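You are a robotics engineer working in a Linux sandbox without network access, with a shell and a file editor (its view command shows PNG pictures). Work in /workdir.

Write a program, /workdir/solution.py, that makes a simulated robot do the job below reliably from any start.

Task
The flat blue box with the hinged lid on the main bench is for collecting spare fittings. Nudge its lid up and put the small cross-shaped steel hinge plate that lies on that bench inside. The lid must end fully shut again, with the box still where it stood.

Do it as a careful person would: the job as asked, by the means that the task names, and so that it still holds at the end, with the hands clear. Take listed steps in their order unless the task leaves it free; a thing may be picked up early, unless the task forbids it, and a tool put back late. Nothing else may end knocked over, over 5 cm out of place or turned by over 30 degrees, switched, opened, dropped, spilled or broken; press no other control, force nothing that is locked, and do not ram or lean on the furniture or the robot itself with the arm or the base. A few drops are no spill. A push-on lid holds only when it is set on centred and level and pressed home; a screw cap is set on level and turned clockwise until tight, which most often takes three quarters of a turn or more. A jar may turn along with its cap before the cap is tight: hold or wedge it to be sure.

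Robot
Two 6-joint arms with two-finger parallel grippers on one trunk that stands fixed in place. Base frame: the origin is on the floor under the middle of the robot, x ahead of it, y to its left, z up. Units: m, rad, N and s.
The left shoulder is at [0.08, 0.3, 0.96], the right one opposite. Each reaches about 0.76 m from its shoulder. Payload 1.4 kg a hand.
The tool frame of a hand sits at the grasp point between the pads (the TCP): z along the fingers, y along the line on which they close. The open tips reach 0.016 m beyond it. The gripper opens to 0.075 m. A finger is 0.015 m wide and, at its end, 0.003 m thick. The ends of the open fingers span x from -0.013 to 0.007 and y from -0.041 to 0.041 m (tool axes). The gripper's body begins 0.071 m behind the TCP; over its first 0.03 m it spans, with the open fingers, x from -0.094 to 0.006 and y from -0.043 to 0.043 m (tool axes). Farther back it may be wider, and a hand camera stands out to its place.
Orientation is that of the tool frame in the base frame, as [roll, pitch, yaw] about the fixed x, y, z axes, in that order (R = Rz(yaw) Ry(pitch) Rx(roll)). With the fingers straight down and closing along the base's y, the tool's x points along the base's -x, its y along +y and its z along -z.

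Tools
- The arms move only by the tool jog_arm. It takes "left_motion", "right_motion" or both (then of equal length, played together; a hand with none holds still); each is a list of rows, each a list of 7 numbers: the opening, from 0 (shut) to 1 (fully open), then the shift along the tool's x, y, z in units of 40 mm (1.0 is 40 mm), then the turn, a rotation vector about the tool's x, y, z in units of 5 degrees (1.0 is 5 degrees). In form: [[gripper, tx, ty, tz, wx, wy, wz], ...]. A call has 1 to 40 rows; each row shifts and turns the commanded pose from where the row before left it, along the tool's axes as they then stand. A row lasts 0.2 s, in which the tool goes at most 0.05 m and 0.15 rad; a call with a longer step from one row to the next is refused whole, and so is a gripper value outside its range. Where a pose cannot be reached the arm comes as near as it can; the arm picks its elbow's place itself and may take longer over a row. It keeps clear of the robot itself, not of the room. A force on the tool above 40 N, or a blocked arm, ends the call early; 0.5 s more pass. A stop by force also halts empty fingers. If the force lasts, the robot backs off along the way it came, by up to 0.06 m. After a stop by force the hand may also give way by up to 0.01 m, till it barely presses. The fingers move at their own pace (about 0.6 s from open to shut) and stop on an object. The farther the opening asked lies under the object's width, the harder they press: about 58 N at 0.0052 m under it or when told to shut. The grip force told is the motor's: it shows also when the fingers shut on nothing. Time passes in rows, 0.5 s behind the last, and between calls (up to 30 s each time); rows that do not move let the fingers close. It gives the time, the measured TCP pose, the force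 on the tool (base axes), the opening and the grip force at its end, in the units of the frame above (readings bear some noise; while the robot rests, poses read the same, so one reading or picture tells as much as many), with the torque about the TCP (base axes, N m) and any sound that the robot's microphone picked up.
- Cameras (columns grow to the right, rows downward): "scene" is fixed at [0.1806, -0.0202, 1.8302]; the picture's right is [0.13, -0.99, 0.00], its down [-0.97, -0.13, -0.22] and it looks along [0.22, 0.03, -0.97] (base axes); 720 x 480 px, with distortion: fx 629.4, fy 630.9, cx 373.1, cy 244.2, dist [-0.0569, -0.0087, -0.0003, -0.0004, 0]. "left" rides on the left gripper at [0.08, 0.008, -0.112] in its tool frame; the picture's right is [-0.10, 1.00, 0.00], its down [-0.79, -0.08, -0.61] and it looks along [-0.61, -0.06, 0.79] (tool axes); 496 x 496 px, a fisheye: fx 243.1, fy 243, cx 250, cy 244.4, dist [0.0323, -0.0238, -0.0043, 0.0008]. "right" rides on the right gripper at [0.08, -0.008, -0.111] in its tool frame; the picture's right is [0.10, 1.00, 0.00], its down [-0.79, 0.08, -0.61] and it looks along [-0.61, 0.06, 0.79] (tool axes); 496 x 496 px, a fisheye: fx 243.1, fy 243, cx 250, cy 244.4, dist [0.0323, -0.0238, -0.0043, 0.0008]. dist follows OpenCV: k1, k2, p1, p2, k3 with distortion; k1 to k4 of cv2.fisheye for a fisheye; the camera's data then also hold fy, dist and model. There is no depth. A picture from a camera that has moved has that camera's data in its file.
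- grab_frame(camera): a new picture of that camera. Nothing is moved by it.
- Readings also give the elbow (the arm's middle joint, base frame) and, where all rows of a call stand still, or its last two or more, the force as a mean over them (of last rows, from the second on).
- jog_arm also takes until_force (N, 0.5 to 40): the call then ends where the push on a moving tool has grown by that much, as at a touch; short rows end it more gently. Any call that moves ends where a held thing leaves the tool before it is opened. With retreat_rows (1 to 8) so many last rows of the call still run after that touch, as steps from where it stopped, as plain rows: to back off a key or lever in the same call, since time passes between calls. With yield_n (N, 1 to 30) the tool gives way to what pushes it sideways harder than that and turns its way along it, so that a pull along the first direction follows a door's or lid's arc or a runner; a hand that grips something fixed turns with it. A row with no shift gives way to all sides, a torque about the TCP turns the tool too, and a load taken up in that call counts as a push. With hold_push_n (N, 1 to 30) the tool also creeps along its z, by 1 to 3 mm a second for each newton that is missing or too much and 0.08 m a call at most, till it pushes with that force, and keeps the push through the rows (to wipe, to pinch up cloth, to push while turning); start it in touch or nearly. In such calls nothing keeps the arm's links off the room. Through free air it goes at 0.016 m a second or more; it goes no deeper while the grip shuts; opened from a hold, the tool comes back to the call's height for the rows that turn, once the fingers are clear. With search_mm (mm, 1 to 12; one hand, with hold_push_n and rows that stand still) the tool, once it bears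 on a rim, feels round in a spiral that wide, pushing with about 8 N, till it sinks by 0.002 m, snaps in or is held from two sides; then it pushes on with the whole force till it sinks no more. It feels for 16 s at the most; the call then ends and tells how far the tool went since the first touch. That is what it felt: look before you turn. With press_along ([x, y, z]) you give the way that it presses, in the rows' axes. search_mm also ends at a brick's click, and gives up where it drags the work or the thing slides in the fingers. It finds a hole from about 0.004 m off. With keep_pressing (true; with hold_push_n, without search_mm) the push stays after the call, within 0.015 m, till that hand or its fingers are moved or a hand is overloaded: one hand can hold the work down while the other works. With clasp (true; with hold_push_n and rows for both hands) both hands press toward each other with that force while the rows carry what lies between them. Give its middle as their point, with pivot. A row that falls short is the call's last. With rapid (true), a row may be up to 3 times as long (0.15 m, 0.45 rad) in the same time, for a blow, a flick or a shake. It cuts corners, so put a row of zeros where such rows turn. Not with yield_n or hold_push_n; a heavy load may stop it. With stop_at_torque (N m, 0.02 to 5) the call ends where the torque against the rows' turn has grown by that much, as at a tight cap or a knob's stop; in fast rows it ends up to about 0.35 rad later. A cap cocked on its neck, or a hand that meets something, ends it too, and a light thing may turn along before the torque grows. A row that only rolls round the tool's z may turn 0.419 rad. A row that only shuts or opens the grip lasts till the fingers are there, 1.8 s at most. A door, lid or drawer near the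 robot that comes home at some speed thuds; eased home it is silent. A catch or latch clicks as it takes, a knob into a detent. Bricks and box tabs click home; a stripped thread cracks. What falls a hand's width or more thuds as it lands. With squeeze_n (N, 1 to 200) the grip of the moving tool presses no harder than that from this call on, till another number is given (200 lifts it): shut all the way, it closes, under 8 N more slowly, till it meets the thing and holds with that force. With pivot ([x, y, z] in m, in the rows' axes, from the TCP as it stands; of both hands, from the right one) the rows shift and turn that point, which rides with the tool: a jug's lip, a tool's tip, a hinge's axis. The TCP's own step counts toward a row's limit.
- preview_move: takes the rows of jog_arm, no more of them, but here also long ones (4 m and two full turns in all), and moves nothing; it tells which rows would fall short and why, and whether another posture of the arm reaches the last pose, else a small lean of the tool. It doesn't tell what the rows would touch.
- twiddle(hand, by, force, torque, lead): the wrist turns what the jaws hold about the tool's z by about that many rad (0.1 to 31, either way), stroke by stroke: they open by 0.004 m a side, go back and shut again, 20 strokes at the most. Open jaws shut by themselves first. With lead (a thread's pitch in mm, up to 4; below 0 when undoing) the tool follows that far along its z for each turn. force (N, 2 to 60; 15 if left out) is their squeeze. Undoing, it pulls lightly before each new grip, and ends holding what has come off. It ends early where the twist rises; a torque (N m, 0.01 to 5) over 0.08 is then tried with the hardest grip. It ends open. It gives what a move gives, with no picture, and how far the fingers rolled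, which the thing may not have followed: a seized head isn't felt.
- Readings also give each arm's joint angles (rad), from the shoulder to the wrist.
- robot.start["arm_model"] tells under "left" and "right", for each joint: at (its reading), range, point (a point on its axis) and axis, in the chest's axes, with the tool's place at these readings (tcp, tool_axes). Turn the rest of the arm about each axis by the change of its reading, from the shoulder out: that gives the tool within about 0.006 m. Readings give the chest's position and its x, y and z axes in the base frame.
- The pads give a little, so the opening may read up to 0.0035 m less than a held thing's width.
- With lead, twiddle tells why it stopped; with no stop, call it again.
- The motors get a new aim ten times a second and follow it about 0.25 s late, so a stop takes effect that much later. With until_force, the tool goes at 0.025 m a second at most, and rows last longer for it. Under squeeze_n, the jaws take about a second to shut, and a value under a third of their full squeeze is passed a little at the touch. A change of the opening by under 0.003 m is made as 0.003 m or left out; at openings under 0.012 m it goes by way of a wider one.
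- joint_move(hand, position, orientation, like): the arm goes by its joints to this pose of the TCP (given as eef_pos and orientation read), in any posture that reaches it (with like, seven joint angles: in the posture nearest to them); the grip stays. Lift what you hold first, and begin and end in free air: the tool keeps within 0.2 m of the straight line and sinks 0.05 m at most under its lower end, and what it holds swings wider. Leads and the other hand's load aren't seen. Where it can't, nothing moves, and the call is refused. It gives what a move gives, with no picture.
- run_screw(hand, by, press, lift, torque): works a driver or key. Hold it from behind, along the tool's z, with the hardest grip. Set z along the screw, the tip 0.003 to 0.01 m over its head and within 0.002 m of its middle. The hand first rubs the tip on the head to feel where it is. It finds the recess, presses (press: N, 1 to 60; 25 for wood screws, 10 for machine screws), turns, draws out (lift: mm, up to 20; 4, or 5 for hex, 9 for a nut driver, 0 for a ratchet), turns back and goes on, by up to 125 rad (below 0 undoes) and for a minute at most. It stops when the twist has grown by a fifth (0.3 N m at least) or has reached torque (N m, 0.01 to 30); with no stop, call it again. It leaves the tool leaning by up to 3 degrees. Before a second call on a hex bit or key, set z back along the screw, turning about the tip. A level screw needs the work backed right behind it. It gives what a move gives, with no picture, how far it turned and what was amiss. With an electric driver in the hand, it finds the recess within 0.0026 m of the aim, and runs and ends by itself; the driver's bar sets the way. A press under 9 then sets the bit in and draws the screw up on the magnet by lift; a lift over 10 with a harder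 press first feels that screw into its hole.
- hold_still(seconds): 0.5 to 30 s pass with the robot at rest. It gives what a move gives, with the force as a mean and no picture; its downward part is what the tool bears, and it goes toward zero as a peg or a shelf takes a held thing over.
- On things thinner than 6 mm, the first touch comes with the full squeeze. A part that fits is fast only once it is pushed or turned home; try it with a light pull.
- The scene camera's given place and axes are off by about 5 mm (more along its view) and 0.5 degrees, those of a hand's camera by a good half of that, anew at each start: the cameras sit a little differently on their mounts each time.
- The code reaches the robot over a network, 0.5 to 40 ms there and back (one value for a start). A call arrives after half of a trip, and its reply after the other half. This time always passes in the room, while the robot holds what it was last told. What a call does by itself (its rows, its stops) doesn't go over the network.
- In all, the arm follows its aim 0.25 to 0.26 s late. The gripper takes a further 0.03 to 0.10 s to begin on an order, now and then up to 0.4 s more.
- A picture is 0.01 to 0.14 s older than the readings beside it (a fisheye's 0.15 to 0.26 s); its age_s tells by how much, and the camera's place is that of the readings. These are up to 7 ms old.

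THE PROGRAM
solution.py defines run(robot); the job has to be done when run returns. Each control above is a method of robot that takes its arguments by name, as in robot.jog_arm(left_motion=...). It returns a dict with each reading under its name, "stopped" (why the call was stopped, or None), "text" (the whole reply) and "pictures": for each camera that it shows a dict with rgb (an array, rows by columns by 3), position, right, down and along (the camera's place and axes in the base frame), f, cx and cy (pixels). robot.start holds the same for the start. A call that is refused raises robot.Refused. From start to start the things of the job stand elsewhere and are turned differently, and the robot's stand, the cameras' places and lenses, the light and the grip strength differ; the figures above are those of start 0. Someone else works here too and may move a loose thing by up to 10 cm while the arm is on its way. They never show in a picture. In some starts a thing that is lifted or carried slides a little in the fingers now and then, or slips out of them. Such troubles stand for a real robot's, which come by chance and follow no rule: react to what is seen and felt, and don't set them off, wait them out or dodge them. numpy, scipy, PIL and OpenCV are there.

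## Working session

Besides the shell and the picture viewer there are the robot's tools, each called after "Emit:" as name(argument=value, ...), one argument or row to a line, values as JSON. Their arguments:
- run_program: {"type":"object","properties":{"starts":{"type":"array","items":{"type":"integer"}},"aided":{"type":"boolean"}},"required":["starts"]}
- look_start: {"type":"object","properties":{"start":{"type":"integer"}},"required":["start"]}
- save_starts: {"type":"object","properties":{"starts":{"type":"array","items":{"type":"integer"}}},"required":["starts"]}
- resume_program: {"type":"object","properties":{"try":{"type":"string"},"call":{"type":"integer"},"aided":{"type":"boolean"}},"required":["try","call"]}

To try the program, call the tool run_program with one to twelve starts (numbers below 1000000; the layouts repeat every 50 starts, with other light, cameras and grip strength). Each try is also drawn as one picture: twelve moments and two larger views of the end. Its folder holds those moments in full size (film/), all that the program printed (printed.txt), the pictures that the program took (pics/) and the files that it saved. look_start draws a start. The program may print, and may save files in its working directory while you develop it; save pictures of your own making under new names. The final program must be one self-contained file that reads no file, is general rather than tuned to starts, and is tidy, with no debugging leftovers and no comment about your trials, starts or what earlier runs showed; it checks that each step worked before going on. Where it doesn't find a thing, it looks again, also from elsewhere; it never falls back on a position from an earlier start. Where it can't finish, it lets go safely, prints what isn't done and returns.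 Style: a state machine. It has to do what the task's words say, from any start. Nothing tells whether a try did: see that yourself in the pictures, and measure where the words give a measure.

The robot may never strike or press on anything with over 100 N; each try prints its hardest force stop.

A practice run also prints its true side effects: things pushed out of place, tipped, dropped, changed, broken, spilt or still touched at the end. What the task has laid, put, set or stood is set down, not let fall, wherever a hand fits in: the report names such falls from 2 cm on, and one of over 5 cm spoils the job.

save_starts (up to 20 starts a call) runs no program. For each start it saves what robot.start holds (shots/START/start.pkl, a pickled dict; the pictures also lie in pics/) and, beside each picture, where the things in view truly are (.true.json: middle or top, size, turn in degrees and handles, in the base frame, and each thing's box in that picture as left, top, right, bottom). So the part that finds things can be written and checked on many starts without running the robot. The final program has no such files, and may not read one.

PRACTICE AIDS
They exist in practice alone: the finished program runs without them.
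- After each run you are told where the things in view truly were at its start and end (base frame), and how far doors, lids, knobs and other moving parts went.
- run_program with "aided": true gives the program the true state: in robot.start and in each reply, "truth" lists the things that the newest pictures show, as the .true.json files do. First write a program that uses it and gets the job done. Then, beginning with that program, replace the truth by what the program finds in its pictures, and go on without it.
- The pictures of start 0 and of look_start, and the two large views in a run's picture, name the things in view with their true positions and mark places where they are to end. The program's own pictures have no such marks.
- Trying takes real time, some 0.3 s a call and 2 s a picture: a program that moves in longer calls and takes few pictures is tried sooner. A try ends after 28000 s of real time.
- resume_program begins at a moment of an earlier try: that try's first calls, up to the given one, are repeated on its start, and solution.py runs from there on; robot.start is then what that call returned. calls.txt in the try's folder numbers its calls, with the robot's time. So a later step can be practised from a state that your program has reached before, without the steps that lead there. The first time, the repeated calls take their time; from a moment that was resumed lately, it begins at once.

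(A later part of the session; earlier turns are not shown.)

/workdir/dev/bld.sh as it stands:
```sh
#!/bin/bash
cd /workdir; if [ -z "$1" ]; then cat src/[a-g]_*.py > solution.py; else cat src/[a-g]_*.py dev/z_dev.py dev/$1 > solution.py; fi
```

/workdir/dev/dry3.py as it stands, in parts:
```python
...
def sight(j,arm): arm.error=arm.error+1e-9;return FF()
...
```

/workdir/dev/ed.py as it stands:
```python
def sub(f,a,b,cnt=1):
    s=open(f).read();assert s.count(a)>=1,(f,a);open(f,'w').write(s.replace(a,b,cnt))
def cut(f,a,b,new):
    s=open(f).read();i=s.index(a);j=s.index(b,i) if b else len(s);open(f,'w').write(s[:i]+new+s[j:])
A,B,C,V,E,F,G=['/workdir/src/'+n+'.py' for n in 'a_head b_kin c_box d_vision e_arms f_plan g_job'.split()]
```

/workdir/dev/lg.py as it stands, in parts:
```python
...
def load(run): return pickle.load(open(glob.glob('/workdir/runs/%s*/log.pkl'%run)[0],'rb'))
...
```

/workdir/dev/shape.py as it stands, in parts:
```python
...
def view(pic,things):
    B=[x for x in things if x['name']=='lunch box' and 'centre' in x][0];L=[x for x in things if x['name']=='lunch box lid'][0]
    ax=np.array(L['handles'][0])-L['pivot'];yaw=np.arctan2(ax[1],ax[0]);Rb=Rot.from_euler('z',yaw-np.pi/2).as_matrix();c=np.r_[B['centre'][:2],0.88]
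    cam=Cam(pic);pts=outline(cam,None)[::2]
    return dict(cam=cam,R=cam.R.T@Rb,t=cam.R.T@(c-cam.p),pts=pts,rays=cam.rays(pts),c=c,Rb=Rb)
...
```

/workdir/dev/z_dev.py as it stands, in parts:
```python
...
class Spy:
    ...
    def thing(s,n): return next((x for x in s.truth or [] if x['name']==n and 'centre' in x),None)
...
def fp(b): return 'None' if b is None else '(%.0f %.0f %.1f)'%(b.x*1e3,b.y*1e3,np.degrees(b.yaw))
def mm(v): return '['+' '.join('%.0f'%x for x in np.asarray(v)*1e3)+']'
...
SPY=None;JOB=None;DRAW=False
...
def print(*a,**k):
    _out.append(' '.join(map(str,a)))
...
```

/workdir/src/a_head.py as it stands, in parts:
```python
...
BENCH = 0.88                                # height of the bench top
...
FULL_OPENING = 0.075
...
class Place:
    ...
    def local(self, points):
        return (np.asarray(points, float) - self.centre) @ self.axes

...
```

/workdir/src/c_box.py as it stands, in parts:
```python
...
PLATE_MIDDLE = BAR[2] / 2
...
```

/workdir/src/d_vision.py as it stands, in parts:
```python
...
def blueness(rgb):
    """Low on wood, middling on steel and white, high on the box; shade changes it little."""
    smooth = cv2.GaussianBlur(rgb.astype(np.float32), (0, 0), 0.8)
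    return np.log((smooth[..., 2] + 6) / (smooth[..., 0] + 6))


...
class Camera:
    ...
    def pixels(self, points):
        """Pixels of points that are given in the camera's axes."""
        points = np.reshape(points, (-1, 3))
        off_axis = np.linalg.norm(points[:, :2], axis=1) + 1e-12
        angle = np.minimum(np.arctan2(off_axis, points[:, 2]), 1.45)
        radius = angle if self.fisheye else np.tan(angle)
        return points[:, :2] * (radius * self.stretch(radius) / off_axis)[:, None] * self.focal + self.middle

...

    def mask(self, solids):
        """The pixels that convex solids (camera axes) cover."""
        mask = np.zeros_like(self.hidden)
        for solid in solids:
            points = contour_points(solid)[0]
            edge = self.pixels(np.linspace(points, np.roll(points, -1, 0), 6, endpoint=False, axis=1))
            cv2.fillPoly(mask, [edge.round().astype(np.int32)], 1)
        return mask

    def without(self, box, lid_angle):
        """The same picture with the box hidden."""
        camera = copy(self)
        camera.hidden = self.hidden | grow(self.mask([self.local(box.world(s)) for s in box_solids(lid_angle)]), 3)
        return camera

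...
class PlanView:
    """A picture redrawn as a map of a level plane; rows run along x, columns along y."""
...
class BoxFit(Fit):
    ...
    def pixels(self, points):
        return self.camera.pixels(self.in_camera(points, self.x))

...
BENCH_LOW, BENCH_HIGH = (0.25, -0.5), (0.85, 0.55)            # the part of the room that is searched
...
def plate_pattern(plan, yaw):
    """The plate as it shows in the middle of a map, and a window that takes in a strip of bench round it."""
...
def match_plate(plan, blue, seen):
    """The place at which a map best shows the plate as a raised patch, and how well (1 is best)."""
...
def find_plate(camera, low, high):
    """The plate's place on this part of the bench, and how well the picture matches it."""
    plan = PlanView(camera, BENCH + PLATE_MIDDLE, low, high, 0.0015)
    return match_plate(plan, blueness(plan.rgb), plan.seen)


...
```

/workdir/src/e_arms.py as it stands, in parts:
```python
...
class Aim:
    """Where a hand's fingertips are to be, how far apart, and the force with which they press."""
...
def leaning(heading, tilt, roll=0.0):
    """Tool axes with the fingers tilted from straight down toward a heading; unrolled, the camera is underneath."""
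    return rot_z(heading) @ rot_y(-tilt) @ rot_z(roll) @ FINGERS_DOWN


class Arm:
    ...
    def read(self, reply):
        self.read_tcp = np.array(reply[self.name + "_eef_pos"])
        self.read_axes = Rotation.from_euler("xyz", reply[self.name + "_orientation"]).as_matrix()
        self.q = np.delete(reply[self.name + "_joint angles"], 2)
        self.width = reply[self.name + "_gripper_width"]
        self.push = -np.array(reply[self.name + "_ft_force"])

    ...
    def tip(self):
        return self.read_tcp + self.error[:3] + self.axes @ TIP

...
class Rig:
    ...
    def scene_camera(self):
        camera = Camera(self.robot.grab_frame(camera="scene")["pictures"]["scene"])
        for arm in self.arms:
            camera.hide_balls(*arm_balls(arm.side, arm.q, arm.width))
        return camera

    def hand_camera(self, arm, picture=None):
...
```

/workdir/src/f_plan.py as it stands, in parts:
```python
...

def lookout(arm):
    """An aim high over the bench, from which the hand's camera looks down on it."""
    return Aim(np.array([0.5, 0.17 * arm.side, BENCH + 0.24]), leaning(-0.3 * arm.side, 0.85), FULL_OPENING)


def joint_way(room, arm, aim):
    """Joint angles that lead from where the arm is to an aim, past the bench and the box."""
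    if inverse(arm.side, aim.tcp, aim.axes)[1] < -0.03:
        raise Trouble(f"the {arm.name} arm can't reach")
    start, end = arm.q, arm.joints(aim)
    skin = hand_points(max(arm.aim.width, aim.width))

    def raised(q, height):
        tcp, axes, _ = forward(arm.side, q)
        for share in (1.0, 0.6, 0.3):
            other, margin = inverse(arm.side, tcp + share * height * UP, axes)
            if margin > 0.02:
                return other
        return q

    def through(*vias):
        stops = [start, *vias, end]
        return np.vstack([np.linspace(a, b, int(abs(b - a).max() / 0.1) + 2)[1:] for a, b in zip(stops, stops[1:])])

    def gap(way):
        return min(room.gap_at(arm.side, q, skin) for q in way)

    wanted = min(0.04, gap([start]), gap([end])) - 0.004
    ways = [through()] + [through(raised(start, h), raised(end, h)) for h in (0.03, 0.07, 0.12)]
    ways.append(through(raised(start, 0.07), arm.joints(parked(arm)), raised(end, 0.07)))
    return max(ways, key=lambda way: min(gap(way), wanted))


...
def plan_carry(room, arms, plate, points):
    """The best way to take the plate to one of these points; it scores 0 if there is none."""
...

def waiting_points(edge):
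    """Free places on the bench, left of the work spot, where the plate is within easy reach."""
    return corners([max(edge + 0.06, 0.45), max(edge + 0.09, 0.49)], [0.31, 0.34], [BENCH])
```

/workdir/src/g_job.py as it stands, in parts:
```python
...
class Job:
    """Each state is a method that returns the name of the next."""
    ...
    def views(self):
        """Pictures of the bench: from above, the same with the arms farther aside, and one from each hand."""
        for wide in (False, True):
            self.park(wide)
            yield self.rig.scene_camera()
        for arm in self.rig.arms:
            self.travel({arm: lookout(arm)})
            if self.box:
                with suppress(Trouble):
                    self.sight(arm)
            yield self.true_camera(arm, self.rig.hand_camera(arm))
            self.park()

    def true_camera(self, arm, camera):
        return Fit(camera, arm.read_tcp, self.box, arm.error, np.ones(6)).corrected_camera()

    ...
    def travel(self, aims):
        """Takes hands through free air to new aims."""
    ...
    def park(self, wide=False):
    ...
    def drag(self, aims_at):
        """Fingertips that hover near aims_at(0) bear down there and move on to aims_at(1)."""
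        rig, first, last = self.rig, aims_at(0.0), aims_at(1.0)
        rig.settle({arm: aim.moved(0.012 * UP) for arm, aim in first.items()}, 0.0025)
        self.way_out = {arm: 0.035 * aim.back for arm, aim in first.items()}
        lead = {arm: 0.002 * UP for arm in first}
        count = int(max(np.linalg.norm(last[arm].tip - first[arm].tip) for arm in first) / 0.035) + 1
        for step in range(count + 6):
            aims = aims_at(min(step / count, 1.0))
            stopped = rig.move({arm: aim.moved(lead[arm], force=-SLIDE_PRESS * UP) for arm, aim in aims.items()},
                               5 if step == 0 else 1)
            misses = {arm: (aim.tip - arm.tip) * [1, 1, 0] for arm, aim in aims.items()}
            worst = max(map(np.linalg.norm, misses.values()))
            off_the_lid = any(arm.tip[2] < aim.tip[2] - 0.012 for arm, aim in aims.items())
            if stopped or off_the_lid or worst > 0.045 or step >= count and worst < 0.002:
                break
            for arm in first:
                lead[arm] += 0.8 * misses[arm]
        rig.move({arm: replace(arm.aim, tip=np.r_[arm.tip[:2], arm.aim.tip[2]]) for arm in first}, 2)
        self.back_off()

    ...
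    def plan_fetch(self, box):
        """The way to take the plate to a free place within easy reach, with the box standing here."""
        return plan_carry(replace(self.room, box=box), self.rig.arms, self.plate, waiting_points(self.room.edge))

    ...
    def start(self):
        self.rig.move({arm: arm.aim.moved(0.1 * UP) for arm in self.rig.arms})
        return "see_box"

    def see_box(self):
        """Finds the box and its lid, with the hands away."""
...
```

```bash
cd /workdir; cat > dev/w1.py <<'EOF'
import sys,pickle,json,os,time,glob
exec(''.join(open(f).read() for f in sorted(glob.glob('/workdir/src/[a-g]_*.py'))))
LAY=json.load(open('/workdir/dev/lay.json'))
C=[(0.05,0.24),(0.07,0.20),(0.03,0.29),(-0.01,0.31),(0.06,0.27)]
for n in range(50):
    s=pickle.load(open(f'/workdir/shots/{n}/start.pkl','rb'));cam=Camera(s['pictures']['scene']);l=LAY[n]
    sx=max(l['edge']+.062,.48)
    P=np.array([[sx+a,b,BENCH] for a,b in C]);px=cam.pixels(cam.local(P));h,w=cam.rgb.shape[:2]
    m=np.minimum(np.minimum(px[:,0],w-px[:,0]),np.minimum(px[:,1],h-px[:,1]))
    # coverage
    def lim(x,sg):
        ys=sg*np.arange(0,.8,.005);px=cam.pixels(cam.local(np.c_[np.full(len(ys),x),ys,np.full(len(ys),BENCH)]));ok=(px>15).all(1)&(px<[w-15,h-15]).all(1);return ys[ok.argmin()] if not ok.all() else sg*.8
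    print(n,'edge %.2f'%l['edge'],m.round(),'left lim',[round(lim(x,1),2) for x in(.42,.5,.6,.7)],'right',[round(lim(x,-1),2) for x in(.42,.6)],'plate',np.round(l['plate'][:2],2),'box',np.round(l['box'][:2],2))
EOF
python dev/w1.py | sed 's/np.float64//g'
```

```text
0 edge 0.40 [146. 137. 153. 175. 138.] left lim [(0.6), (0.62), (0.65), (0.68)] right [(-0.52), (-0.51)] plate [0.42 0.07] box [ 0.49 -0.15]
1 edge 0.44 [134. 154. 109. 102. 117.] left lim [(0.5), (0.49), (0.48), (0.46)] right [(-0.27), (-0.3)] plate [0.48 0.19] box [ 0.54 -0.15]
2 edge 0.39 [74. 87. 56. 62. 54.] left lim [(0.44), (0.38), (0.3), (0.22)] right [(-0.5), (-0.64)] plate [0.63 0.1 ] box [ 0.58 -0.06]
3 edge 0.40 [233. 216. 209. 194. 213.] left lim [(0.7), (0.66), (0.6), (0.56)] right [(-0.52), (-0.53)] plate [0.64 0.18] box [ 0.54 -0.03]
4 edge 0.35 [201. 188. 184. 170. 197.] left lim [(0.56), (0.57), (0.58), (0.6)] right [(-0.54), (-0.6)] plate [0.43 0.17] box [ 0.45 -0.05]
5 edge 0.41 [180. 201. 156. 148. 164.] left lim [(0.62), (0.6), (0.6), (0.58)] right [(-0.2), (-0.22)] plate [0.55 0.23] box [ 0.48 -0.06]
6 edge 0.36 [139. 141. 135. 149. 126.] left lim [0.8, (0.77), (0.59), (0.41)] right [(-0.54), (-0.45)] plate [0.53 0.24] box [ 0.47 -0.04]
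7 edge 0.45 [175. 199. 146. 130. 160.] left lim [(0.52), (0.55), (0.58), (0.6)] right [(-0.3), (-0.25)] plate [0.6 0.3] box [ 0.54 -0.08]
8 edge 0.39 [94. 99. 85. 94. 80.] left lim [(0.62), (0.52), (0.4), (0.29)] right [(-0.55), (-0.44)] plate [0.44 0.12] box [ 0.53 -0.06]
9 edge 0.45 [207. 221. 181. 166. 194.] left lim [(0.54), (0.55), (0.56), (0.58)] right [(-0.51), (-0.57)] plate [0.59 0.16] box [ 0.61 -0.03]
10 edge 0.41 [210. 225. 192. 191. 195.] left lim [0.8, (0.78), (0.74), (0.69)] right [(-0.18), (-0.26)] plate [0.59 0.25] box [ 0.57 -0.09]
11 edge 0.35 [165. 159. 169. 188. 155.] left lim [(0.64), (0.67), (0.72), (0.76)] right [(-0.5), (-0.48)] plate [0.47 0.11] box [ 0.53 -0.05]
12 edge 0.35 [138. 162. 110.  90. 127.] left lim [(0.44), (0.48), (0.55), (0.6)] right [(-0.7), (-0.6)] plate [0.42 0.14] box [ 0.44 -0.25]
13 edge 0.41 [168. 181. 149. 137. 148.] left lim [(0.54), (0.55), (0.48), (0.42)] right [(-0.62), (-0.4)] plate [0.5  0.07] box [ 0.47 -0.14]
14 edge 0.39 [142. 165. 113. 101. 125.] left lim [(0.47), (0.47), (0.48), (0.48)] right [(-0.27), (-0.27)] plate [0.44 0.1 ] box [ 0.62 -0.05]
15 edge 0.41 [ 31.  61.  -5. -35.  19.] left lim [(0.19), (0.25), (0.32), (0.4)] right [-0.8, (-0.74)] plate [ 0.59 -0.01] box [ 0.52 -0.24]
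16 edge 0.46 [203. 197. 209. 189. 195.] left lim [(0.58), (0.62), (0.66), (0.7)] right [(-0.5), (-0.5)] plate [0.48 0.21] box [ 0.56 -0.05]
17 edge 0.40 [229. 239. 201. 184. 216.] left lim [(0.58), (0.6), (0.64), (0.66)] right [(-0.52), (-0.54)] plate [0.66 0.08] box [ 0.53 -0.05]
18 edge 0.40 [139. 144. 130. 138. 126.] left lim [0.8, (0.72), (0.6), (0.49)] right [(-0.52), (-0.58)] plate [0.57 0.13] box [ 0.49 -0.08]
19 edge 0.39 [155. 156. 152. 165. 143.] left lim [0.8, 0.8, (0.78), (0.58)] right [(-0.55), (-0.49)] plate [0.51 0.21] box [ 0.48 -0.16]
20 edge 0.35 [ 80.  72.  87. 109.  71.] left lim [(0.7), (0.7), (0.46), (0.0)] right [(-0.55), (-0.48)] plate [0.46 0.39] box [ 0.43 -0.08]
21 edge 0.35 [151. 150. 151. 167. 140.] left lim [(0.71), (0.76), 0.8, (0.57)] right [(-0.5), (-0.46)] plate [0.51 0.12] box [0.52 0.01]
22 edge 0.45 [151. 155. 144. 154. 137.] left lim [0.8, 0.8, (0.67), (0.54)] right [(-0.43), (-0.52)] plate [0.6  0.16] box [ 0.54 -0.06]
23 edge 0.36 [188. 174. 202. 209. 183.] left lim [(0.64), (0.64), (0.64), (0.64)] right [(-0.5), (-0.54)] plate [0.6  0.28] box [ 0.39 -0.05]
24 edge 0.41 [128. 133. 120. 129. 115.] left lim [(0.78), (0.68), (0.55), (0.42)] right [(-0.64), (-0.55)] plate [0.47 0.29] box [ 0.44 -0.12]
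25 edge 0.35 [178. 200. 150. 125. 171.] left lim [(0.52), (0.62), (0.57), (0.52)] right [-0.8, (-0.64)] plate [0.5  0.06] box [ 0.52 -0.14]
26 edge 0.46 [212. 202. 195. 179. 206.] left lim [(0.56), (0.58), (0.6), (0.62)] right [(-0.5), (-0.52)] plate [0.5  0.15] box [ 0.62 -0.07]
27 edge 0.39 [188. 192. 182. 190. 178.] left lim [0.8, 0.8, 0.8, 0.8] right [(-0.55), (-0.62)] plate [0.63 0.25] box [0.5  0.04]
28 edge 0.35 [169. 159. 179. 167. 163.] left lim [(0.56), (0.58), (0.6), (0.62)] right [(-0.58), (-0.58)] plate [0.53 0.03] box [ 0.44 -0.16]
29 edge 0.39 [154. 154. 151. 165. 142.] left lim [(0.76), 0.8, (0.78), (0.58)] right [(-0.52), (-0.47)] plate [0.49 0.21] box [ 0.5  -0.15]
30 edge 0.45 [124. 125. 120. 135. 111.] left lim [(0.62), (0.68), (0.6), (0.42)] right [(-0.64), (-0.58)] plate [0.64 0.01] box [ 0.53 -0.26]
31 edge 0.35 [100. 103.  94. 106.  87.] left lim [(0.72), (0.6), (0.44), (0.29)] right [(-0.52), (-0.44)] plate [0.45 0.07] box [ 0.53 -0.08]
32 edge 0.35 [192. 214. 165. 141. 185.] left lim [(0.57), (0.66), (0.66), (0.6)] right [-0.8, (-0.62)] plate [0.44 0.27] box [0.53 0.03]
33 edge 0.45 [171. 196. 141. 121. 159.] left lim [(0.47), (0.51), (0.56), (0.61)] right [(-0.5), (-0.41)] plate [0.6  0.39] box [ 0.64 -0.  ]
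34 edge 0.45 [195. 209. 176. 176. 178.] left lim [(0.76), (0.71), (0.66), (0.6)] right [(-0.17), (-0.26)] plate [0.51 0.07] box [0.65 0.06]
35 edge 0.46 [203. 226. 173. 165. 183.] left lim [(0.56), (0.55), (0.54), (0.52)] right [(-0.55), (-0.62)] plate [0.57 0.19] box [ 0.56 -0.02]
36 edge 0.40 [152. 165. 134. 136. 136.] left lim [(0.64), (0.6), (0.54), (0.48)] right [(-0.28), (-0.38)] plate [0.43 0.22] box [ 0.49 -0.09]
37 edge 0.39 [114. 129.  93.  93.  95.] left lim [(0.49), (0.45), (0.4), (0.36)] right [(-0.33), (-0.42)] plate [0.53 0.11] box [ 0.57 -0.09]
38 edge 0.35 [216. 204. 205. 191. 211.] left lim [(0.59), (0.6), (0.62), (0.64)] right [(-0.5), (-0.54)] plate [0.5  0.27] box [0.48 0.03]
39 edge 0.47 [201. 190. 211. 197. 194.] left lim [(0.59), (0.6), (0.62), (0.65)] right [(-0.48), (-0.5)] plate [0.55 0.28] box [ 0.57 -0.14]
40 edge 0.36 [202. 221. 177. 174. 182.] left lim [(0.58), (0.56), (0.52), (0.5)] right [(-0.64), (-0.58)] plate [0.54 0.19] box [0.49 0.01]
41 edge 0.39 [63. 89. 30. 18. 42.] left lim [(0.32), (0.32), (0.31), (0.3)] right [(-0.4), (-0.42)] plate [0.52 0.13] box [ 0.52 -0.1 ]
42 edge 0.39 [149. 142. 156. 177. 140.] left lim [(0.6), (0.62), (0.65), (0.63)] right [(-0.52), (-0.5)] plate [0.51 0.14] box [ 0.49 -0.14]
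43 edge 0.35 [106. 112.  96. 105.  91.] left lim [(0.64), (0.55), (0.43), (0.32)] right [(-0.52), (-0.52)] plate [0.47 0.18] box [ 0.49 -0.2 ]
44 edge 0.41 [197. 221. 169. 152. 185.] left lim [(0.63), (0.66), (0.7), (0.75)] right [(-0.28), (-0.2)] plate [0.63 0.29] box [0.53 0.01]
45 edge 0.35 [60. 90. 24. -4. 48.] left lim [(0.24), (0.3), (0.38), (0.36)] right [(-0.69), (-0.56)] plate [ 0.47 -0.08] box [ 0.51 -0.21]
46 edge 0.40 [128. 132. 122. 130. 117.] left lim [0.8, (0.74), (0.6), (0.48)] right [(-0.76), (-0.66)] plate [0.44 0.16] box [ 0.48 -0.05]
47 edge 0.35 [52. 62. 36. 46. 32.] left lim [(0.42), (0.34), (0.24), (0.15)] right [(-0.64), (-0.74)] plate [0.54 0.17] box [ 0.52 -0.01]
48 edge 0.40 [143. 141. 144. 161. 132.] left lim [(0.69), (0.74), (0.74), (0.48)] right [(-0.5), (-0.46)] plate [0.55 0.02] box [ 0.46 -0.11]
49 edge 0.40 [223. 237. 208. 188. 224.] left lim [(0.75), (0.74), (0.72), (0.72)] right [(-0.8), -0.8] plate [0.48 0.03] box [ 0.58 -0.15]
```

```bash
cd /workdir; ls runs | tail -50; ls shots | wc -l; ls shots | sort -n | tail -5; for d in runs/*start_22 runs/*_72 runs/*_122 runs/*_172 runs/*_222; do ls $d/pics 2>/dev/null | head -0; done; python - <<'EOF'
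import glob,pickle,re
seen=set()
for d in sorted(glob.glob('/workdir/runs/*')):
    n=re.findall(r'\d+',d)[-1]
    if n in seen: continue
    try: L=pickle.load(open(d+'/log.pkl','rb'))
    except Exception as e: continue
    p=L[0][2].get('pictures',{}).get('scene')
    if p is None: continue
    seen.add(n);print(d[14:],[round(x,3) for x in p['position']],[round(x,2) for x in p['along']],round(p['f']))
EOF
```

```text
052_start38
053_start38
054_start22
055_start22
056_start122
056_start172
056_start222
056_start272
056_start322
056_start372
056_start422
056_start72
057_start16
058_start72
059_start72
060_start72
061_start72
062_start72
063_start72
064_start72
065_start72
066_start2
066_start30
066_start72
066_start9
067_start0
067_start13
067_start17
067_start2
067_start26
067_start30
067_start322
067_start34
067_start372
067_start45
067_start49
067_start9
068_start322
069_start322
070_start45
071_start10
071_start15
071_start2
071_start26
071_start30
071_start31
071_start33
071_start34
071_start45
071_start49
50
45
46
47
48
49
004_start22 [np.float64(0.277), np.float64(-0.108), np.float64(1.822)] [np.float64(0.22), np.float64(0.17), np.float64(-0.96)] 591
008_start48 [np.float64(0.194), np.float64(-0.053), np.float64(1.827)] [np.float64(0.24), np.float64(0.09), np.float64(-0.97)] 629
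011_start0 [np.float64(0.181), np.float64(-0.02), np.float64(1.83)] [np.float64(0.22), np.float64(0.03), np.float64(-0.97)] 629
017_start38 [np.float64(0.124), np.float64(0.031), np.float64(1.805)] [np.float64(0.36), np.float64(-0.01), np.float64(-0.93)] 629
033_start138 [np.float64(0.302), np.float64(0.092), np.float64(1.846)] [np.float64(0.1), np.float64(0.02), np.float64(-0.99)] 629
033_start188 [np.float64(0.229), np.float64(0.078), np.float64(1.834)] [np.float64(0.19), np.float64(-0.04), np.float64(-0.98)] 629
033_start238 [np.float64(0.134), np.float64(-0.06), np.float64(1.807)] [np.float64(0.34), np.float64(0.1), np.float64(-0.93)] 629
033_start88 [np.float64(0.126), np.float64(-0.158), np.float64(1.791)] [np.float64(0.31), np.float64(0.24), np.float64(-0.92)] 520
056_start122 [np.float64(0.262), np.float64(0.102), np.float64(1.819)] [np.float64(0.23), np.float64(-0.12), np.float64(-0.97)] 629
056_start172 [np.float64(0.176), np.float64(-0.115), np.float64(2.157)] [np.float64(0.25), np.float64(0.12), np.float64(-0.96)] 629
056_start222 [np.float64(0.355), np.float64(-0.056), np.float64(1.841)] [np.float64(0.14), np.float64(0.12), np.float64(-0.98)] 629
056_start272 [np.float64(0.379), np.float64(-0.002), np.float64(1.841)] [np.float64(0.1), np.float64(0.02), np.float64(-0.99)] 629
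056_start322 [np.float64(0.398), np.float64(-0.008), np.float64(1.848)] [np.float64(0.08), np.float64(0.03), np.float64(-1.0)] 629
056_start372 [np.float64(0.357), np.float64(-0.096), np.float64(1.836)] [np.float64(0.15), np.float64(0.16), np.float64(-0.98)] 629
056_start422 [np.float64(0.375), np.float64(-0.139), np.float64(1.829)] [np.float64(0.13), np.float64(0.23), np.float64(-0.96)] 629
056_start72 [np.float64(0.197), np.float64(-0.023), np.float64(2.166)] [np.float64(0.24), np.float64(0.02), np.float64(-0.97)] 629
057_start16 [np.float64(0.141), np.float64(-0.057), np.float64(1.78)] [np.float64(0.4), np.float64(0.08), np.float64(-0.91)] 629
066_start2 [np.float64(0.583), np.float64(0.096), np.float64(1.872)] [np.float64(-0.1), np.float64(-0.13), np.float64(-0.99)] 629
066_start30 [np.float64(0.313), np.float64(-0.14), np.float64(1.869)] [np.float64(0.17), np.float64(0.09), np.float64(-0.98)] 629
066_start9 [np.float64(0.188), np.float64(0.024), np.float64(1.79)] [np.float64(0.41), np.float64(-0.04), np.float64(-0.91)] 629
067_start13 [np.float64(0.23), np.float64(0.078), np.float64(1.833)] [np.float64(0.15), np.float64(-0.12), np.float64(-0.98)] 629
067_start17 [np.float64(0.182), np.float64(-0.014), np.float64(1.829)] [np.float64(0.37), np.float64(0.03), np.float64(-0.93)] 629
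067_start26 [np.float64(0.24), np.float64(-0.008), np.float64(1.815)] [np.float64(0.29), np.float64(0.02), np.float64(-0.96)] 629
067_start34 [np.float64(0.345), np.float64(-0.193), np.float64(1.818)] [np.float64(0.18), np.float64(0.34), np.float64(-0.92)] 629
067_start45 [np.float64(0.262), np.float64(0.034), np.float64(1.85)] [np.float64(0.15), np.float64(-0.21), np.float64(-0.97)] 629
067_start49 [np.float64(0.162), np.float64(0.047), np.float64(2.184)] [np.float64(0.24), np.float64(-0.07), np.float64(-0.97)] 629
071_start10 [np.float64(0.344), np.float64(-0.291), np.float64(1.821)] [np.float64(0.19), np.float64(0.42), np.float64(-0.89)] 629
071_start15 [np.float64(0.262), np.float64(0.141), np.float64(1.858)] [np.float64(0.23), np.float64(-0.31), np.float64(-0.92)] 629
071_start31 [np.float64(0.133), np.float64(-0.143), np.float64(1.796)] [np.float64(0.25), np.float64(0.17), np.float64(-0.95)] 629
071_start33 [np.float64(0.41), np.float64(0.349), np.float64(2.001)] [np.float64(0.11), np.float64(-0.22), np.float64(-0.97)] 629
```

```bash
cd /workdir; rm -rf /tmp/src_071; cp -r src /tmp/src_071; cat > /tmp/e1.py <<'EOF'
exec(open('/workdir/dev/ed.py').read())
cut(F,'def lookout(arm):','def joint_way','''def lookouts(arm):
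    """Aims high over the bench, from which the hand's camera looks down on its middle and on its side."""
    return [Aim(np.array([x, y * arm.side, BENCH + height]), leaning(-heading * arm.side, tilt), FULL_OPENING)
            for x, y, height, heading, tilt in ((0.5, 0.17, 0.24, 0.3, 0.85), (0.45, 0.3, 0.15, 0.0, 0.35))]


''')
cut(F,'def waiting_points(edge):',None,'''def waiting_points(spot, camera):
    """Free places left of the work spot where the plate is within easy reach; if it can be, in the camera's view."""
    points = spot.centre + [[0.05, 0.24, 0], [0.06, 0.21, 0], [0.03, 0.29, 0], [-0.01, 0.31, 0]]
    shown = camera.shows(points)
    return points[shown] if shown.any() else points
''')
sub(V,'''    def mask(self, solids):''','''    def shows(self, points):
        """Which of these points lie well within the picture."""
        pixels = self.pixels(self.local(points))
        return ((pixels > 30) & (pixels < np.array(self.hidden.shape[::-1]) - 30)).all(1)

    def mask(self, solids):''')
cut(G,'''        """Pictures of the bench: from above''','    def true_camera','''        """Pictures of the bench: from above, the same with the arms farther aside, and two from each hand."""
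        for wide in (False, True):
            self.park(wide)
            yield self.rig.scene_camera()
        for arm in self.rig.arms:
            for aim in lookouts(arm):
                self.look_out(arm, aim)
                yield self.true_camera(arm, self.rig.hand_camera(arm))
            self.park()

    def look_out(self, arm, aim):
        self.travel({arm: aim})
        if self.box:
            with suppress(Trouble):
                self.sight(arm)

''')
sub(G,'''            self.travel({arm: lookout(arm)})
            self.sight(arm)
        error_by_box''','''            self.look_out(arm, lookouts(arm)[0])
        error_by_box''')
sub(G,'''        return plan_carry(replace(self.room, box=box), self.rig.arms, self.plate, waiting_points(self.room.edge))''',
'''        return plan_carry(replace(self.room, box=box), self.rig.arms, self.plate, waiting_points(self.spot, self.scene))''')
sub(G,'''            misses = {arm: (aim.tip - arm.tip) * [1, 1, 0] for arm, aim in aims.items()}
''','''            if step == 0:
                heights = {arm: min(arm.tip[2], aim.tip[2]) for arm, aim in aims.items()}
            misses = {arm: (aim.tip - arm.tip) * [1, 1, 0] for arm, aim in aims.items()}
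''')
sub(G,'''any(arm.tip[2] < aim.tip[2] - 0.012 for arm, aim in aims.items())''','''any(arm.tip[2] < height - 0.012 for arm, height in heights.items())''')
EOF
python /tmp/e1.py; grep -n "lookout" src/*.py; (timeout 570 python dev/dry3.py p0 > /tmp/d0.txt 2>&1 &  timeout 570 python dev/dry3.py p1 > /tmp/d1.txt 2>&1; wait); cat /tmp/d0.txt /tmp/d1.txt | sort -n
```

```text
src/f_plan.py:50:def lookouts(arm):
src/g_job.py:75:            for aim in lookouts(arm):
src/g_job.py:394:            self.look_out(arm, lookouts(arm)[0])
0 PpbbbbURPpLSrrrr [] calls 202 t 337 armgap 0.049 room 0.014 see_box cpu 13.1
1 PpbbURPpLSrr [] calls 162 t 258 armgap 0.058 room 0.014 see_box cpu 8.8
2 APpbbbbURPpLSrrrr [] calls 210 t 351 armgap 0.040 room 0.014 see_box cpu 13.4
3 PpbbbURPpLSrrr [] calls 172 t 281 armgap 0.048 room 0.014 see_box cpu 12.4
4 PpbbbURPpLSrrr [] calls 172 t 282 armgap 0.057 room 0.014 see_box cpu 11.2
5 bbbURPpLSrrr [] calls 155 t 266 armgap 0.047 room 0.014 see_box cpu 11.3
6 bbbbURPpLSrrrr [] calls 175 t 299 armgap 0.044 room 0.014 see_box cpu 15.0
7 bbURPpLSrr [] calls 135 t 219 armgap 0.052 room 0.014 see_box cpu 7.2
8 PpbbbURPpLSrrr [] calls 178 t 290 armgap 0.045 room 0.014 see_box cpu 11.5
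9 PpbbbbURPpLSrrrr [] calls 198 t 344 armgap 0.016 room 0.012 see_box cpu 12.3
10 bbbURPpLSrrr [] calls 159 t 270 armgap 0.014 room 0.009 see_box cpu 10.2
11 PpbbURPpLSrr [] calls 156 t 252 armgap 0.060 room 0.014 see_box cpu 8.9
12 PpbbURPpLSrr [] calls 168 t 264 armgap 0.066 room 0.014 see_box cpu 8.9
13 PpbbURPpLSrr [] calls 158 t 249 armgap 0.059 room 0.014 see_box cpu 9.7
14 PpbbbbURPpLSrrrr [] calls 202 t 338 armgap 0.031 room 0.013 see_box cpu 14.0
15 PpbbURPpLSrr [] calls 164 t 260 armgap 0.069 room 0.012 see_box cpu 7.5
16 PpbbURPpLSrr [] calls 156 t 250 armgap 0.051 room 0.014 see_box cpu 8.2
17 APpbURPpLSr [] calls 148 t 231 armgap 0.059 room 0.014 see_box cpu 10.0
18 PpbbURPpLSrr [] calls 158 t 251 armgap 0.058 room 0.014 see_box cpu 8.9
19 PpbbbURPpLSrrr [] calls 182 t 298 armgap 0.049 room 0.014 see_box cpu 10.9
20 bbbbURPpLSrrrr [] calls 173 t 292 armgap 0.050 room 0.014 see_box cpu 12.4
21 PpbbbURPpLSrrr [] calls 172 t 287 armgap 0.059 room 0.014 see_box cpu 11.5
22 PpbURPpLSr [] calls 136 t 213 armgap 0.051 room 0.014 see_box cpu 6.6
23 bbbbURPpLSrrrr [] calls 179 t 303 armgap 0.033 room 0.014 see_box cpu 12.6
24 bURPpLSr [] calls 119 t 186 armgap 0.060 room 0.014 see_box cpu 6.2
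25 PpbbbbURPpLSrrrr [] calls 202 t 338 armgap 0.045 room 0.014 see_box cpu 13.2
26 PpbbbbURPpLSrrrr [] calls 196 t 324 armgap 0.047 room 0.015 see_box cpu 11.1
27 PpbbbURPpLSrrr [] calls 176 t 292 armgap 0.029 room 0.014 see_box cpu 12.8
28 PpbbURPpLSrr [] calls 162 t 254 armgap 0.059 room 0.014 see_box cpu 8.7
29 PpbbURPpLSrr [] calls 162 t 249 armgap 0.059 room 0.014 see_box cpu 9.0
30 PpbbbURPpLSrrr [] calls 184 t 304 armgap 0.052 room 0.011 see_box cpu 11.8
31 PpbbbURPpLSrrr [] calls 174 t 295 armgap 0.017 room 0.011 see_box cpu 12.6
32 PpbbURPpLSrr [] calls 154 t 241 armgap 0.057 room 0.014 see_box cpu 10.4
33 bURPpLSr [] calls 121 t 200 armgap 0.043 room 0.010 see_box cpu 5.0
34 PpbURPpLSr [] calls 142 t 226 armgap 0.052 room 0.010 see_box cpu 5.4
35 bbURPpLSrr [] calls 131 t 215 armgap 0.051 room 0.014 see_box cpu 7.7
36 PpbURPpLSr [] calls 138 t 210 armgap 0.061 room 0.016 see_box cpu 7.7
37 PpbbbURPpLSrrr [] calls 180 t 298 armgap 0.040 room 0.013 see_box cpu 10.2
38 bbbURPpLSrrr [] calls 155 t 255 armgap 0.044 room 0.015 see_box cpu 10.7
39 bbURPpLSrr [] calls 139 t 227 armgap 0.050 room 0.014 see_box cpu 7.9
40 bbURPpLSrrr [] calls 145 t 238 armgap 0.034 room 0.014 see_box cpu 9.8
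41 PpbbURPpLSrr [] calls 158 t 248 armgap 0.054 room 0.014 see_box cpu 8.7
42 PpbbbbURPpLSrrrr [] calls 202 t 335 armgap 0.045 room 0.014 see_box cpu 11.5
43 PpbbURPpLSrr [] calls 162 t 255 armgap 0.069 room 0.014 see_box cpu 8.4
44 bbbbURPpLSrrrr [] calls 169 t 293 armgap 0.057 room 0.014 see_box cpu 11.6
45 PpbbbURPpLSrrr [] calls 182 t 302 armgap 0.063 room 0.014 see_box cpu 10.4
46 PpbbbbURPpLSrrrr [] calls 190 t 320 armgap 0.056 room 0.014 see_box cpu 13.1
47 bbURPpLSrr [] calls 133 t 215 armgap 0.058 room 0.014 see_box cpu 7.5
48 PpbbbURPpLSrrr [] calls 176 t 292 armgap 0.052 room 0.014 see_box cpu 10.2
49 PpbbbURPpLSrrr [] calls 180 t 304 armgap 0.008 room 0.009 see_box cpu 10.5
```

```bash
cd /workdir; cat > dev/x3.py <<'EOF'
def main(robot):
    j=Job(robot);j.start();j.see_box();P=SPY.thing('hinge plate')['centre'];print('true',P)
    for i,cam in enumerate(j.views()):
        p,m=find_plate(cam.without(j.box,0.),(j.room.edge-.04,BENCH_LOW[1]),BENCH_HIGH);print(i,len(SPY.log)-1,fp(p),'%.2f'%m,[mm(a.error[:3]) for a in j.rig.arms])
        pl=PlanView(cam.without(j.box,0.),BENCH,(j.room.edge-.04,BENCH_LOW[1]),BENCH_HIGH,.002);cv2.imwrite('plan%d.png'%i,(pl.rgb*pl.seen[...,None])[::-1,::-1,::-1])
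EOF
dev/bld.sh x3.py
```

```text
(no output)
```

Emit:
run_program(
  starts=[20,24],
  aided=true,
)

```text
start 20: the program ran to its end; ended at 33 s after 24 calls; force stops 0; side effects: none; picture: runs/072_start20/film.png
truly, at the start (base frame, m): hinge plate middle [0.462, 0.393, 0.884], turned 121.0 degrees; lunch box top [0.433, -0.078, 0.884], turned 124.0 degrees; freshly glued block middle [0.41, 0.59, 0.905], turned -88.0 degrees; vice handle middle [0.295, 0.8, 0.875], turned to -0.0 degrees (shut 0.0, open 1440.0); round knob middle [0.535, -0.252, 0.892], turned 90.0 degrees; freshly glued block middle [0.47, 0.59, 0.905], turned -90.0 degrees; lunch box middle [0.433, -0.078, 0.901], turned 124.0 degrees; vice jaw middle [0.391, 0.8, 0.959], slid to -0.0 (shut 0.0, open 0.024); lunch box lid middle [0.435, -0.076, 0.947], turned to -0.0 degrees (shut 0.0, open 105.0); dark pine sample middle [0.575, 0.54, 0.89], turned -87.0 degrees; pale pine sample middle [0.65, 0.53, 0.89], turned -90.0 degrees; filled trim board middle [0.7, -0.45, 0.889], turned -88.0 degrees
truly, at the end (base frame, m): hinge plate middle [0.462, 0.393, 0.884], turned 121.0 degrees; freshly glued block middle [0.41, 0.59, 0.905], turned -88.0 degrees; freshly glued block middle [0.47, 0.59, 0.905], turned -90.0 degrees; dark pine sample middle [0.575, 0.54, 0.89], turned -87.0 degrees; round knob middle [0.535, -0.252, 0.892], turned 90.0 degrees; vice handle middle [0.295, 0.8, 0.875], turned to -0.0 degrees (shut 0.0, open 1440.0); pale pine sample middle [0.65, 0.53, 0.89], turned -90.0 degrees; freshly filled sample board middle [0.45, -0.83, 0.889], turned -93.0 degrees; filled trim board middle [0.7, -0.45, 0.889], turned -88.0 degrees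; lunch box lid middle [0.435, -0.076, 0.947], turned to -0.0 degrees (shut 0.0, open 105.0); mitred return piece middle [0.67, -0.65, 0.889], turned -90.0 degrees; lunch box middle [0.433, -0.078, 0.901], turned 124.0 degrees
truly, parts that move: vice handle turns from 0 (shut) to 1440 (open) degrees: -0 at the start, -0 to -0 on the way, -0 at the end; vice jaw slides from 0 (shut) to 24 (open) mm: -0 at the start, -0 to -0 on the way, -0 at the end; lunch box lid turns from 0 (shut) to 105 (open) degrees: -0 at the start, -0 to -0 on the way, -0 at the end; left runner screw slides from 0 (shut) to 14 (open) mm: 0 at the start, 0 to 0 on the way, 0 at the end; middle runner screw slides from 0 (shut) to 14 (open) mm: 0 at the start, 0 to 0 on the way, 0 at the end
end #24 t33 true (433 -78 -56.0) lid -0.0 tilt 0 plate [0.462, 0.393,

start 24: the program ran to its end; ended at 33 s after 24 calls; force stops 0; side effects: none; picture: runs/072_start24/film.png
truly, at the start (base frame, m): hinge plate middle [0.466, 0.292, 0.884], turned -120.0 degrees; lunch box middle [0.445, -0.125, 0.901], turned -89.0 degrees; lunch box lid middle [0.442, -0.125, 0.947], turned to -0.0 degrees (shut 0.0, open 105.0); round knob middle [0.585, -0.286, 0.892], turned 90.0 degrees; freshly glued block middle [0.46, 0.64, 0.905], turned -88.0 degrees; freshly glued block middle [0.52, 0.64, 0.905], turned -90.0 degrees; dark pine sample middle [0.625, 0.59, 0.89], turned -87.0 degrees
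truly, at the end (base frame, m): hinge plate middle [0.466, 0.292, 0.884], turned -120.0 degrees; freshly glued block middle [0.46, 0.64, 0.905], turned -88.0 degrees; freshly glued block middle [0.52, 0.64, 0.905], turned -90.0 degrees; round knob middle [0.585, -0.286, 0.892], turned 90.0 degrees; dark pine sample middle [0.625, 0.59, 0.89], turned -87.0 degrees; lunch box lid middle [0.442, -0.125, 0.947], turned to -0.0 degrees (shut 0.0, open 105.0); lunch box middle [0.445, -0.125, 0.901], turned -89.0 degrees; freshly filled sample board middle [0.5, -0.78, 0.889], turned -93.0 degrees; vice handle middle [0.345, 0.85, 0.875], turned to -0.0 degrees (shut 0.0, open 1440.0); vice jaw middle [0.441, 0.85, 0.959], slid to -0.0 (shut 0.0, open 0.024); pale pine sample middle [0.7, 0.58, 0.89], turned -90.0 degrees
truly, parts that move: lunch box lid turns from 0 (shut) to 105 (open) degrees: -0 at the start, -0 to -0 on the way, -0 at the end; vice handle turns from 0 (shut) to 1440 (open) degrees: -0 at the start, -0 to -0 on the way, -0 at the end; vice jaw slides from 0 (shut) to 24 (open) mm: -0 at the start, -0 to -0 on the way, -0 at the end; middle runner screw slides from 0 (shut) to 14 (open) mm: 0 at the start, 0 to 0 on the way, 0 at the end; left runner screw slides from 0 (shut) to 14 (open) mm: 0 at the start, 0 to 0 on the way, 0 at the end
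end #24 t33 true (445 -125 -268.9) lid -0.0 tilt 0 plate [0.466, 0.292
```

```bash
cd /workdir; for n in 20 24; do grep -v "^  " runs/072_start$n/full.txt; grep sight runs/072_start$n/full.txt; done; python - <<'EOF'
import cv2,numpy as np
R=[]
for n in (20,24):
    ims=[cv2.imread(f'/workdir/runs/072_start{n}/plan{i}.png') for i in (0,2,3,4,5)]
    R.append(np.vstack([np.hstack(ims[:3]),np.hstack(ims[3:]+[0*ims[0]])]))
cv2.imwrite('/tmp/a.png',np.vstack(R))
EOF
```

```text
true [0.462, 0.393, 0.884]
0 4 (454 394 122.0) 0.87 ['[0 0 0]', '[0 0 0]']
1 6 (454 393 122.0) 0.87 ['[0 0 0]', '[0 0 0]']
2 10 (663 475 47.0) 0.54 ['[0 0 0]', '[0 0 0]']
3 14 (459 390 124.0) 0.73 ['[0 0 0]', '[0 0 0]']
4 19 (561 508 94.0) 0.58 ['[0 0 0]', '[-6 3 0]']
5 23 (664 -355 111.0) 0.49 ['[0 0 0]', '[-6 5 3]']
end #24 t33 true (433 -78 -56.0) lid -0.0 tilt 0 plate [0.462, 0.393, 0.884] t0 cpu 6
true [0.466, 0.292, 0.884]
0 4 (473 288 60.0) 0.84 ['[0 0 0]', '[0 0 0]']
1 6 (473 288 60.0) 0.84 ['[0 0 0]', '[0 0 0]']
2 10 (722 534 19.0) 0.55 ['[-0 -4 3]', '[0 0 0]']
3 14 (470 284 60.0) 0.74 ['[-0 -4 3]', '[0 0 0]']
4 19 (474 278 67.0) 0.63 ['[-0 -4 3]', '[-4 -4 -4]']
5 23 (465 -267 2.0) 0.53 ['[-0 -4 3]', '[2 -3 -2]']
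end #24 t33 true (445 -125 -268.9) lid -0.0 tilt 0 plate [0.466, 0.292, 0.884] t0 cpu 6
```

View /tmp/a.png

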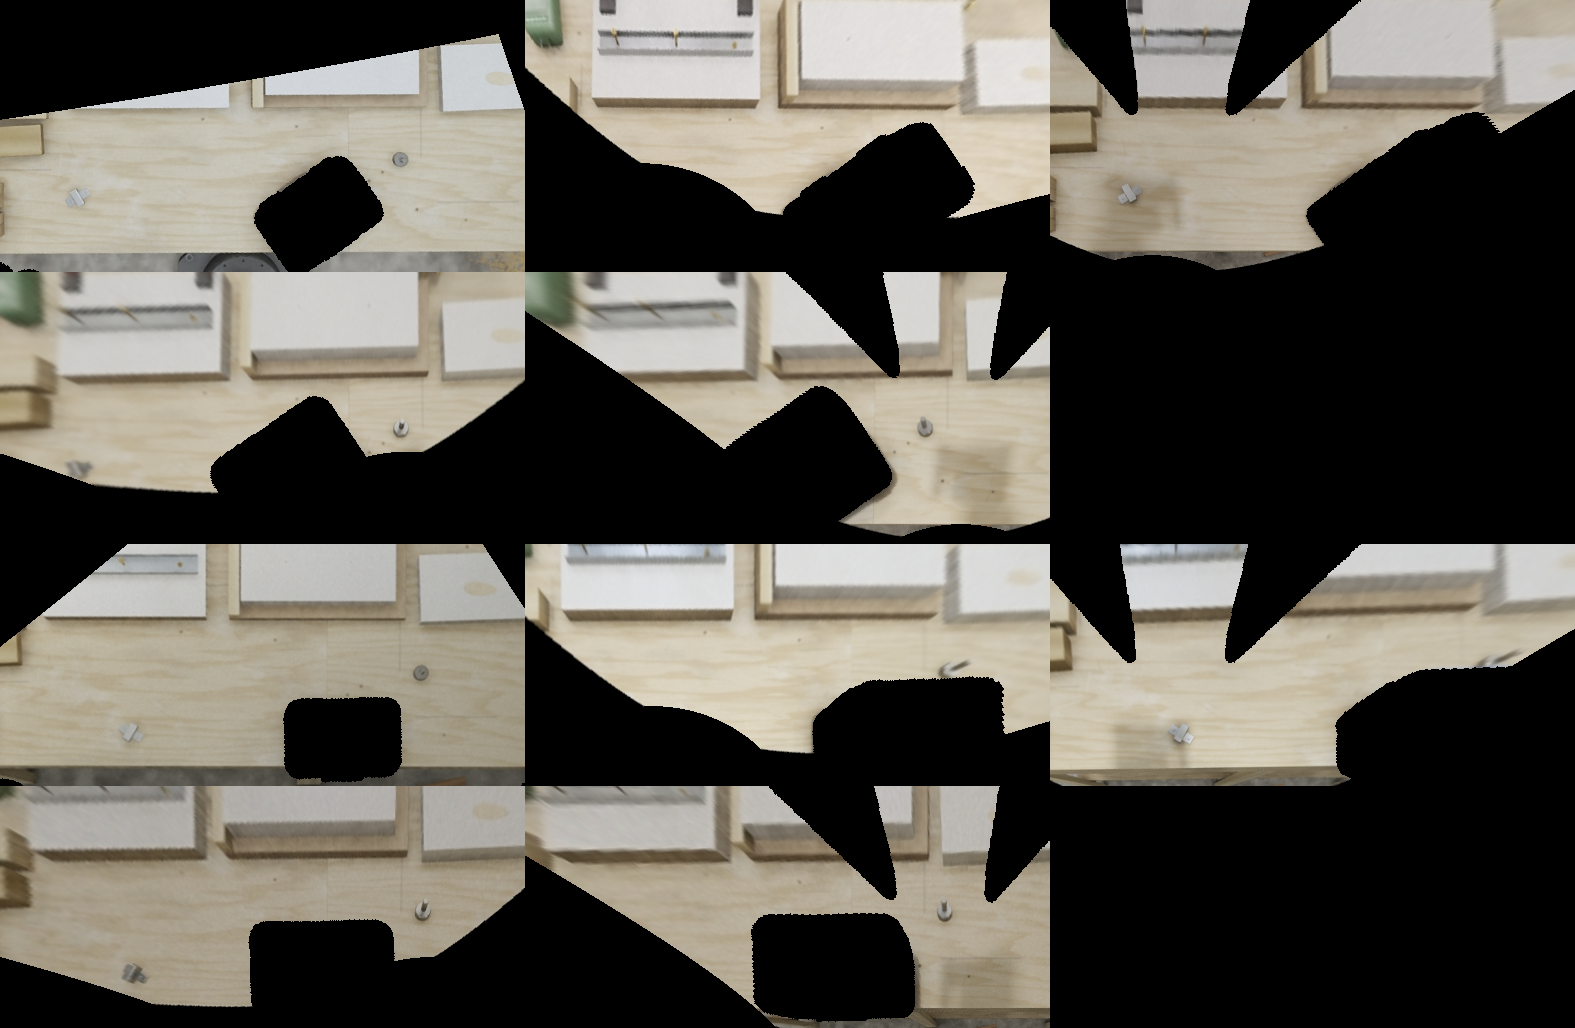

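```bash
cd /workdir; cat > /tmp/t1.py <<'EOF'
import sys,pickle,json,os,time,glob
exec(''.join(open(f).read() for f in sorted(glob.glob('/workdir/src/[a-g]_*.py'))))
rows=[]
for n,calls,P in((20,(4,14),(0.458,0.392)),(24,(4,14,19),(0.47,0.285))):
    L=pickle.load(open(f'/workdir/runs/072_start{n}/log.pkl','rb'))
    for c in calls:
        cam=Camera(L[c][2]['pictures'][L[c][1]['camera']]);P=np.array(P)
        pl=PlanView(cam,BENCH+PLATE_MIDDLE,P-.06,P+.06,.0015);b=blueness(pl.rgb);p,m=match_plate(pl,b,pl.seen)
        print(n,c,round(m,2),np.percentile(b,[10,50,90,99]).round(2))
        pat,w=plate_pattern(pl,p.yaw);pp=np.zeros(b.shape);k=min(len(pat),len(pp));pp[:k,:k]=pat[:k,:k]
        g=np.clip((b-np.median(b))*500+60,0,255).astype(np.uint8)
        rows.append(np.vstack([cv2.resize(x,(320,320),interpolation=cv2.INTER_NEAREST) for x in(pl.rgb[...,::-1],np.dstack([g]*3),np.dstack([(pp*255).astype(np.uint8)]*3))]))
cv2.imwrite('/tmp/a.png',np.hstack(rows))
EOF
python /tmp/t1.py
```

```text
20 4 0.88 [-0.16 -0.11 -0.06  0.04]
20 14 0.9 [-0.3  -0.23 -0.13 -0.02]
24 4 0.85 [-0.21 -0.17 -0.12 -0.01]
24 14 0.89 [-0.2  -0.15 -0.11  0.02]
24 19 0.67 [-0.23 -0.2  -0.15 -0.07]
```

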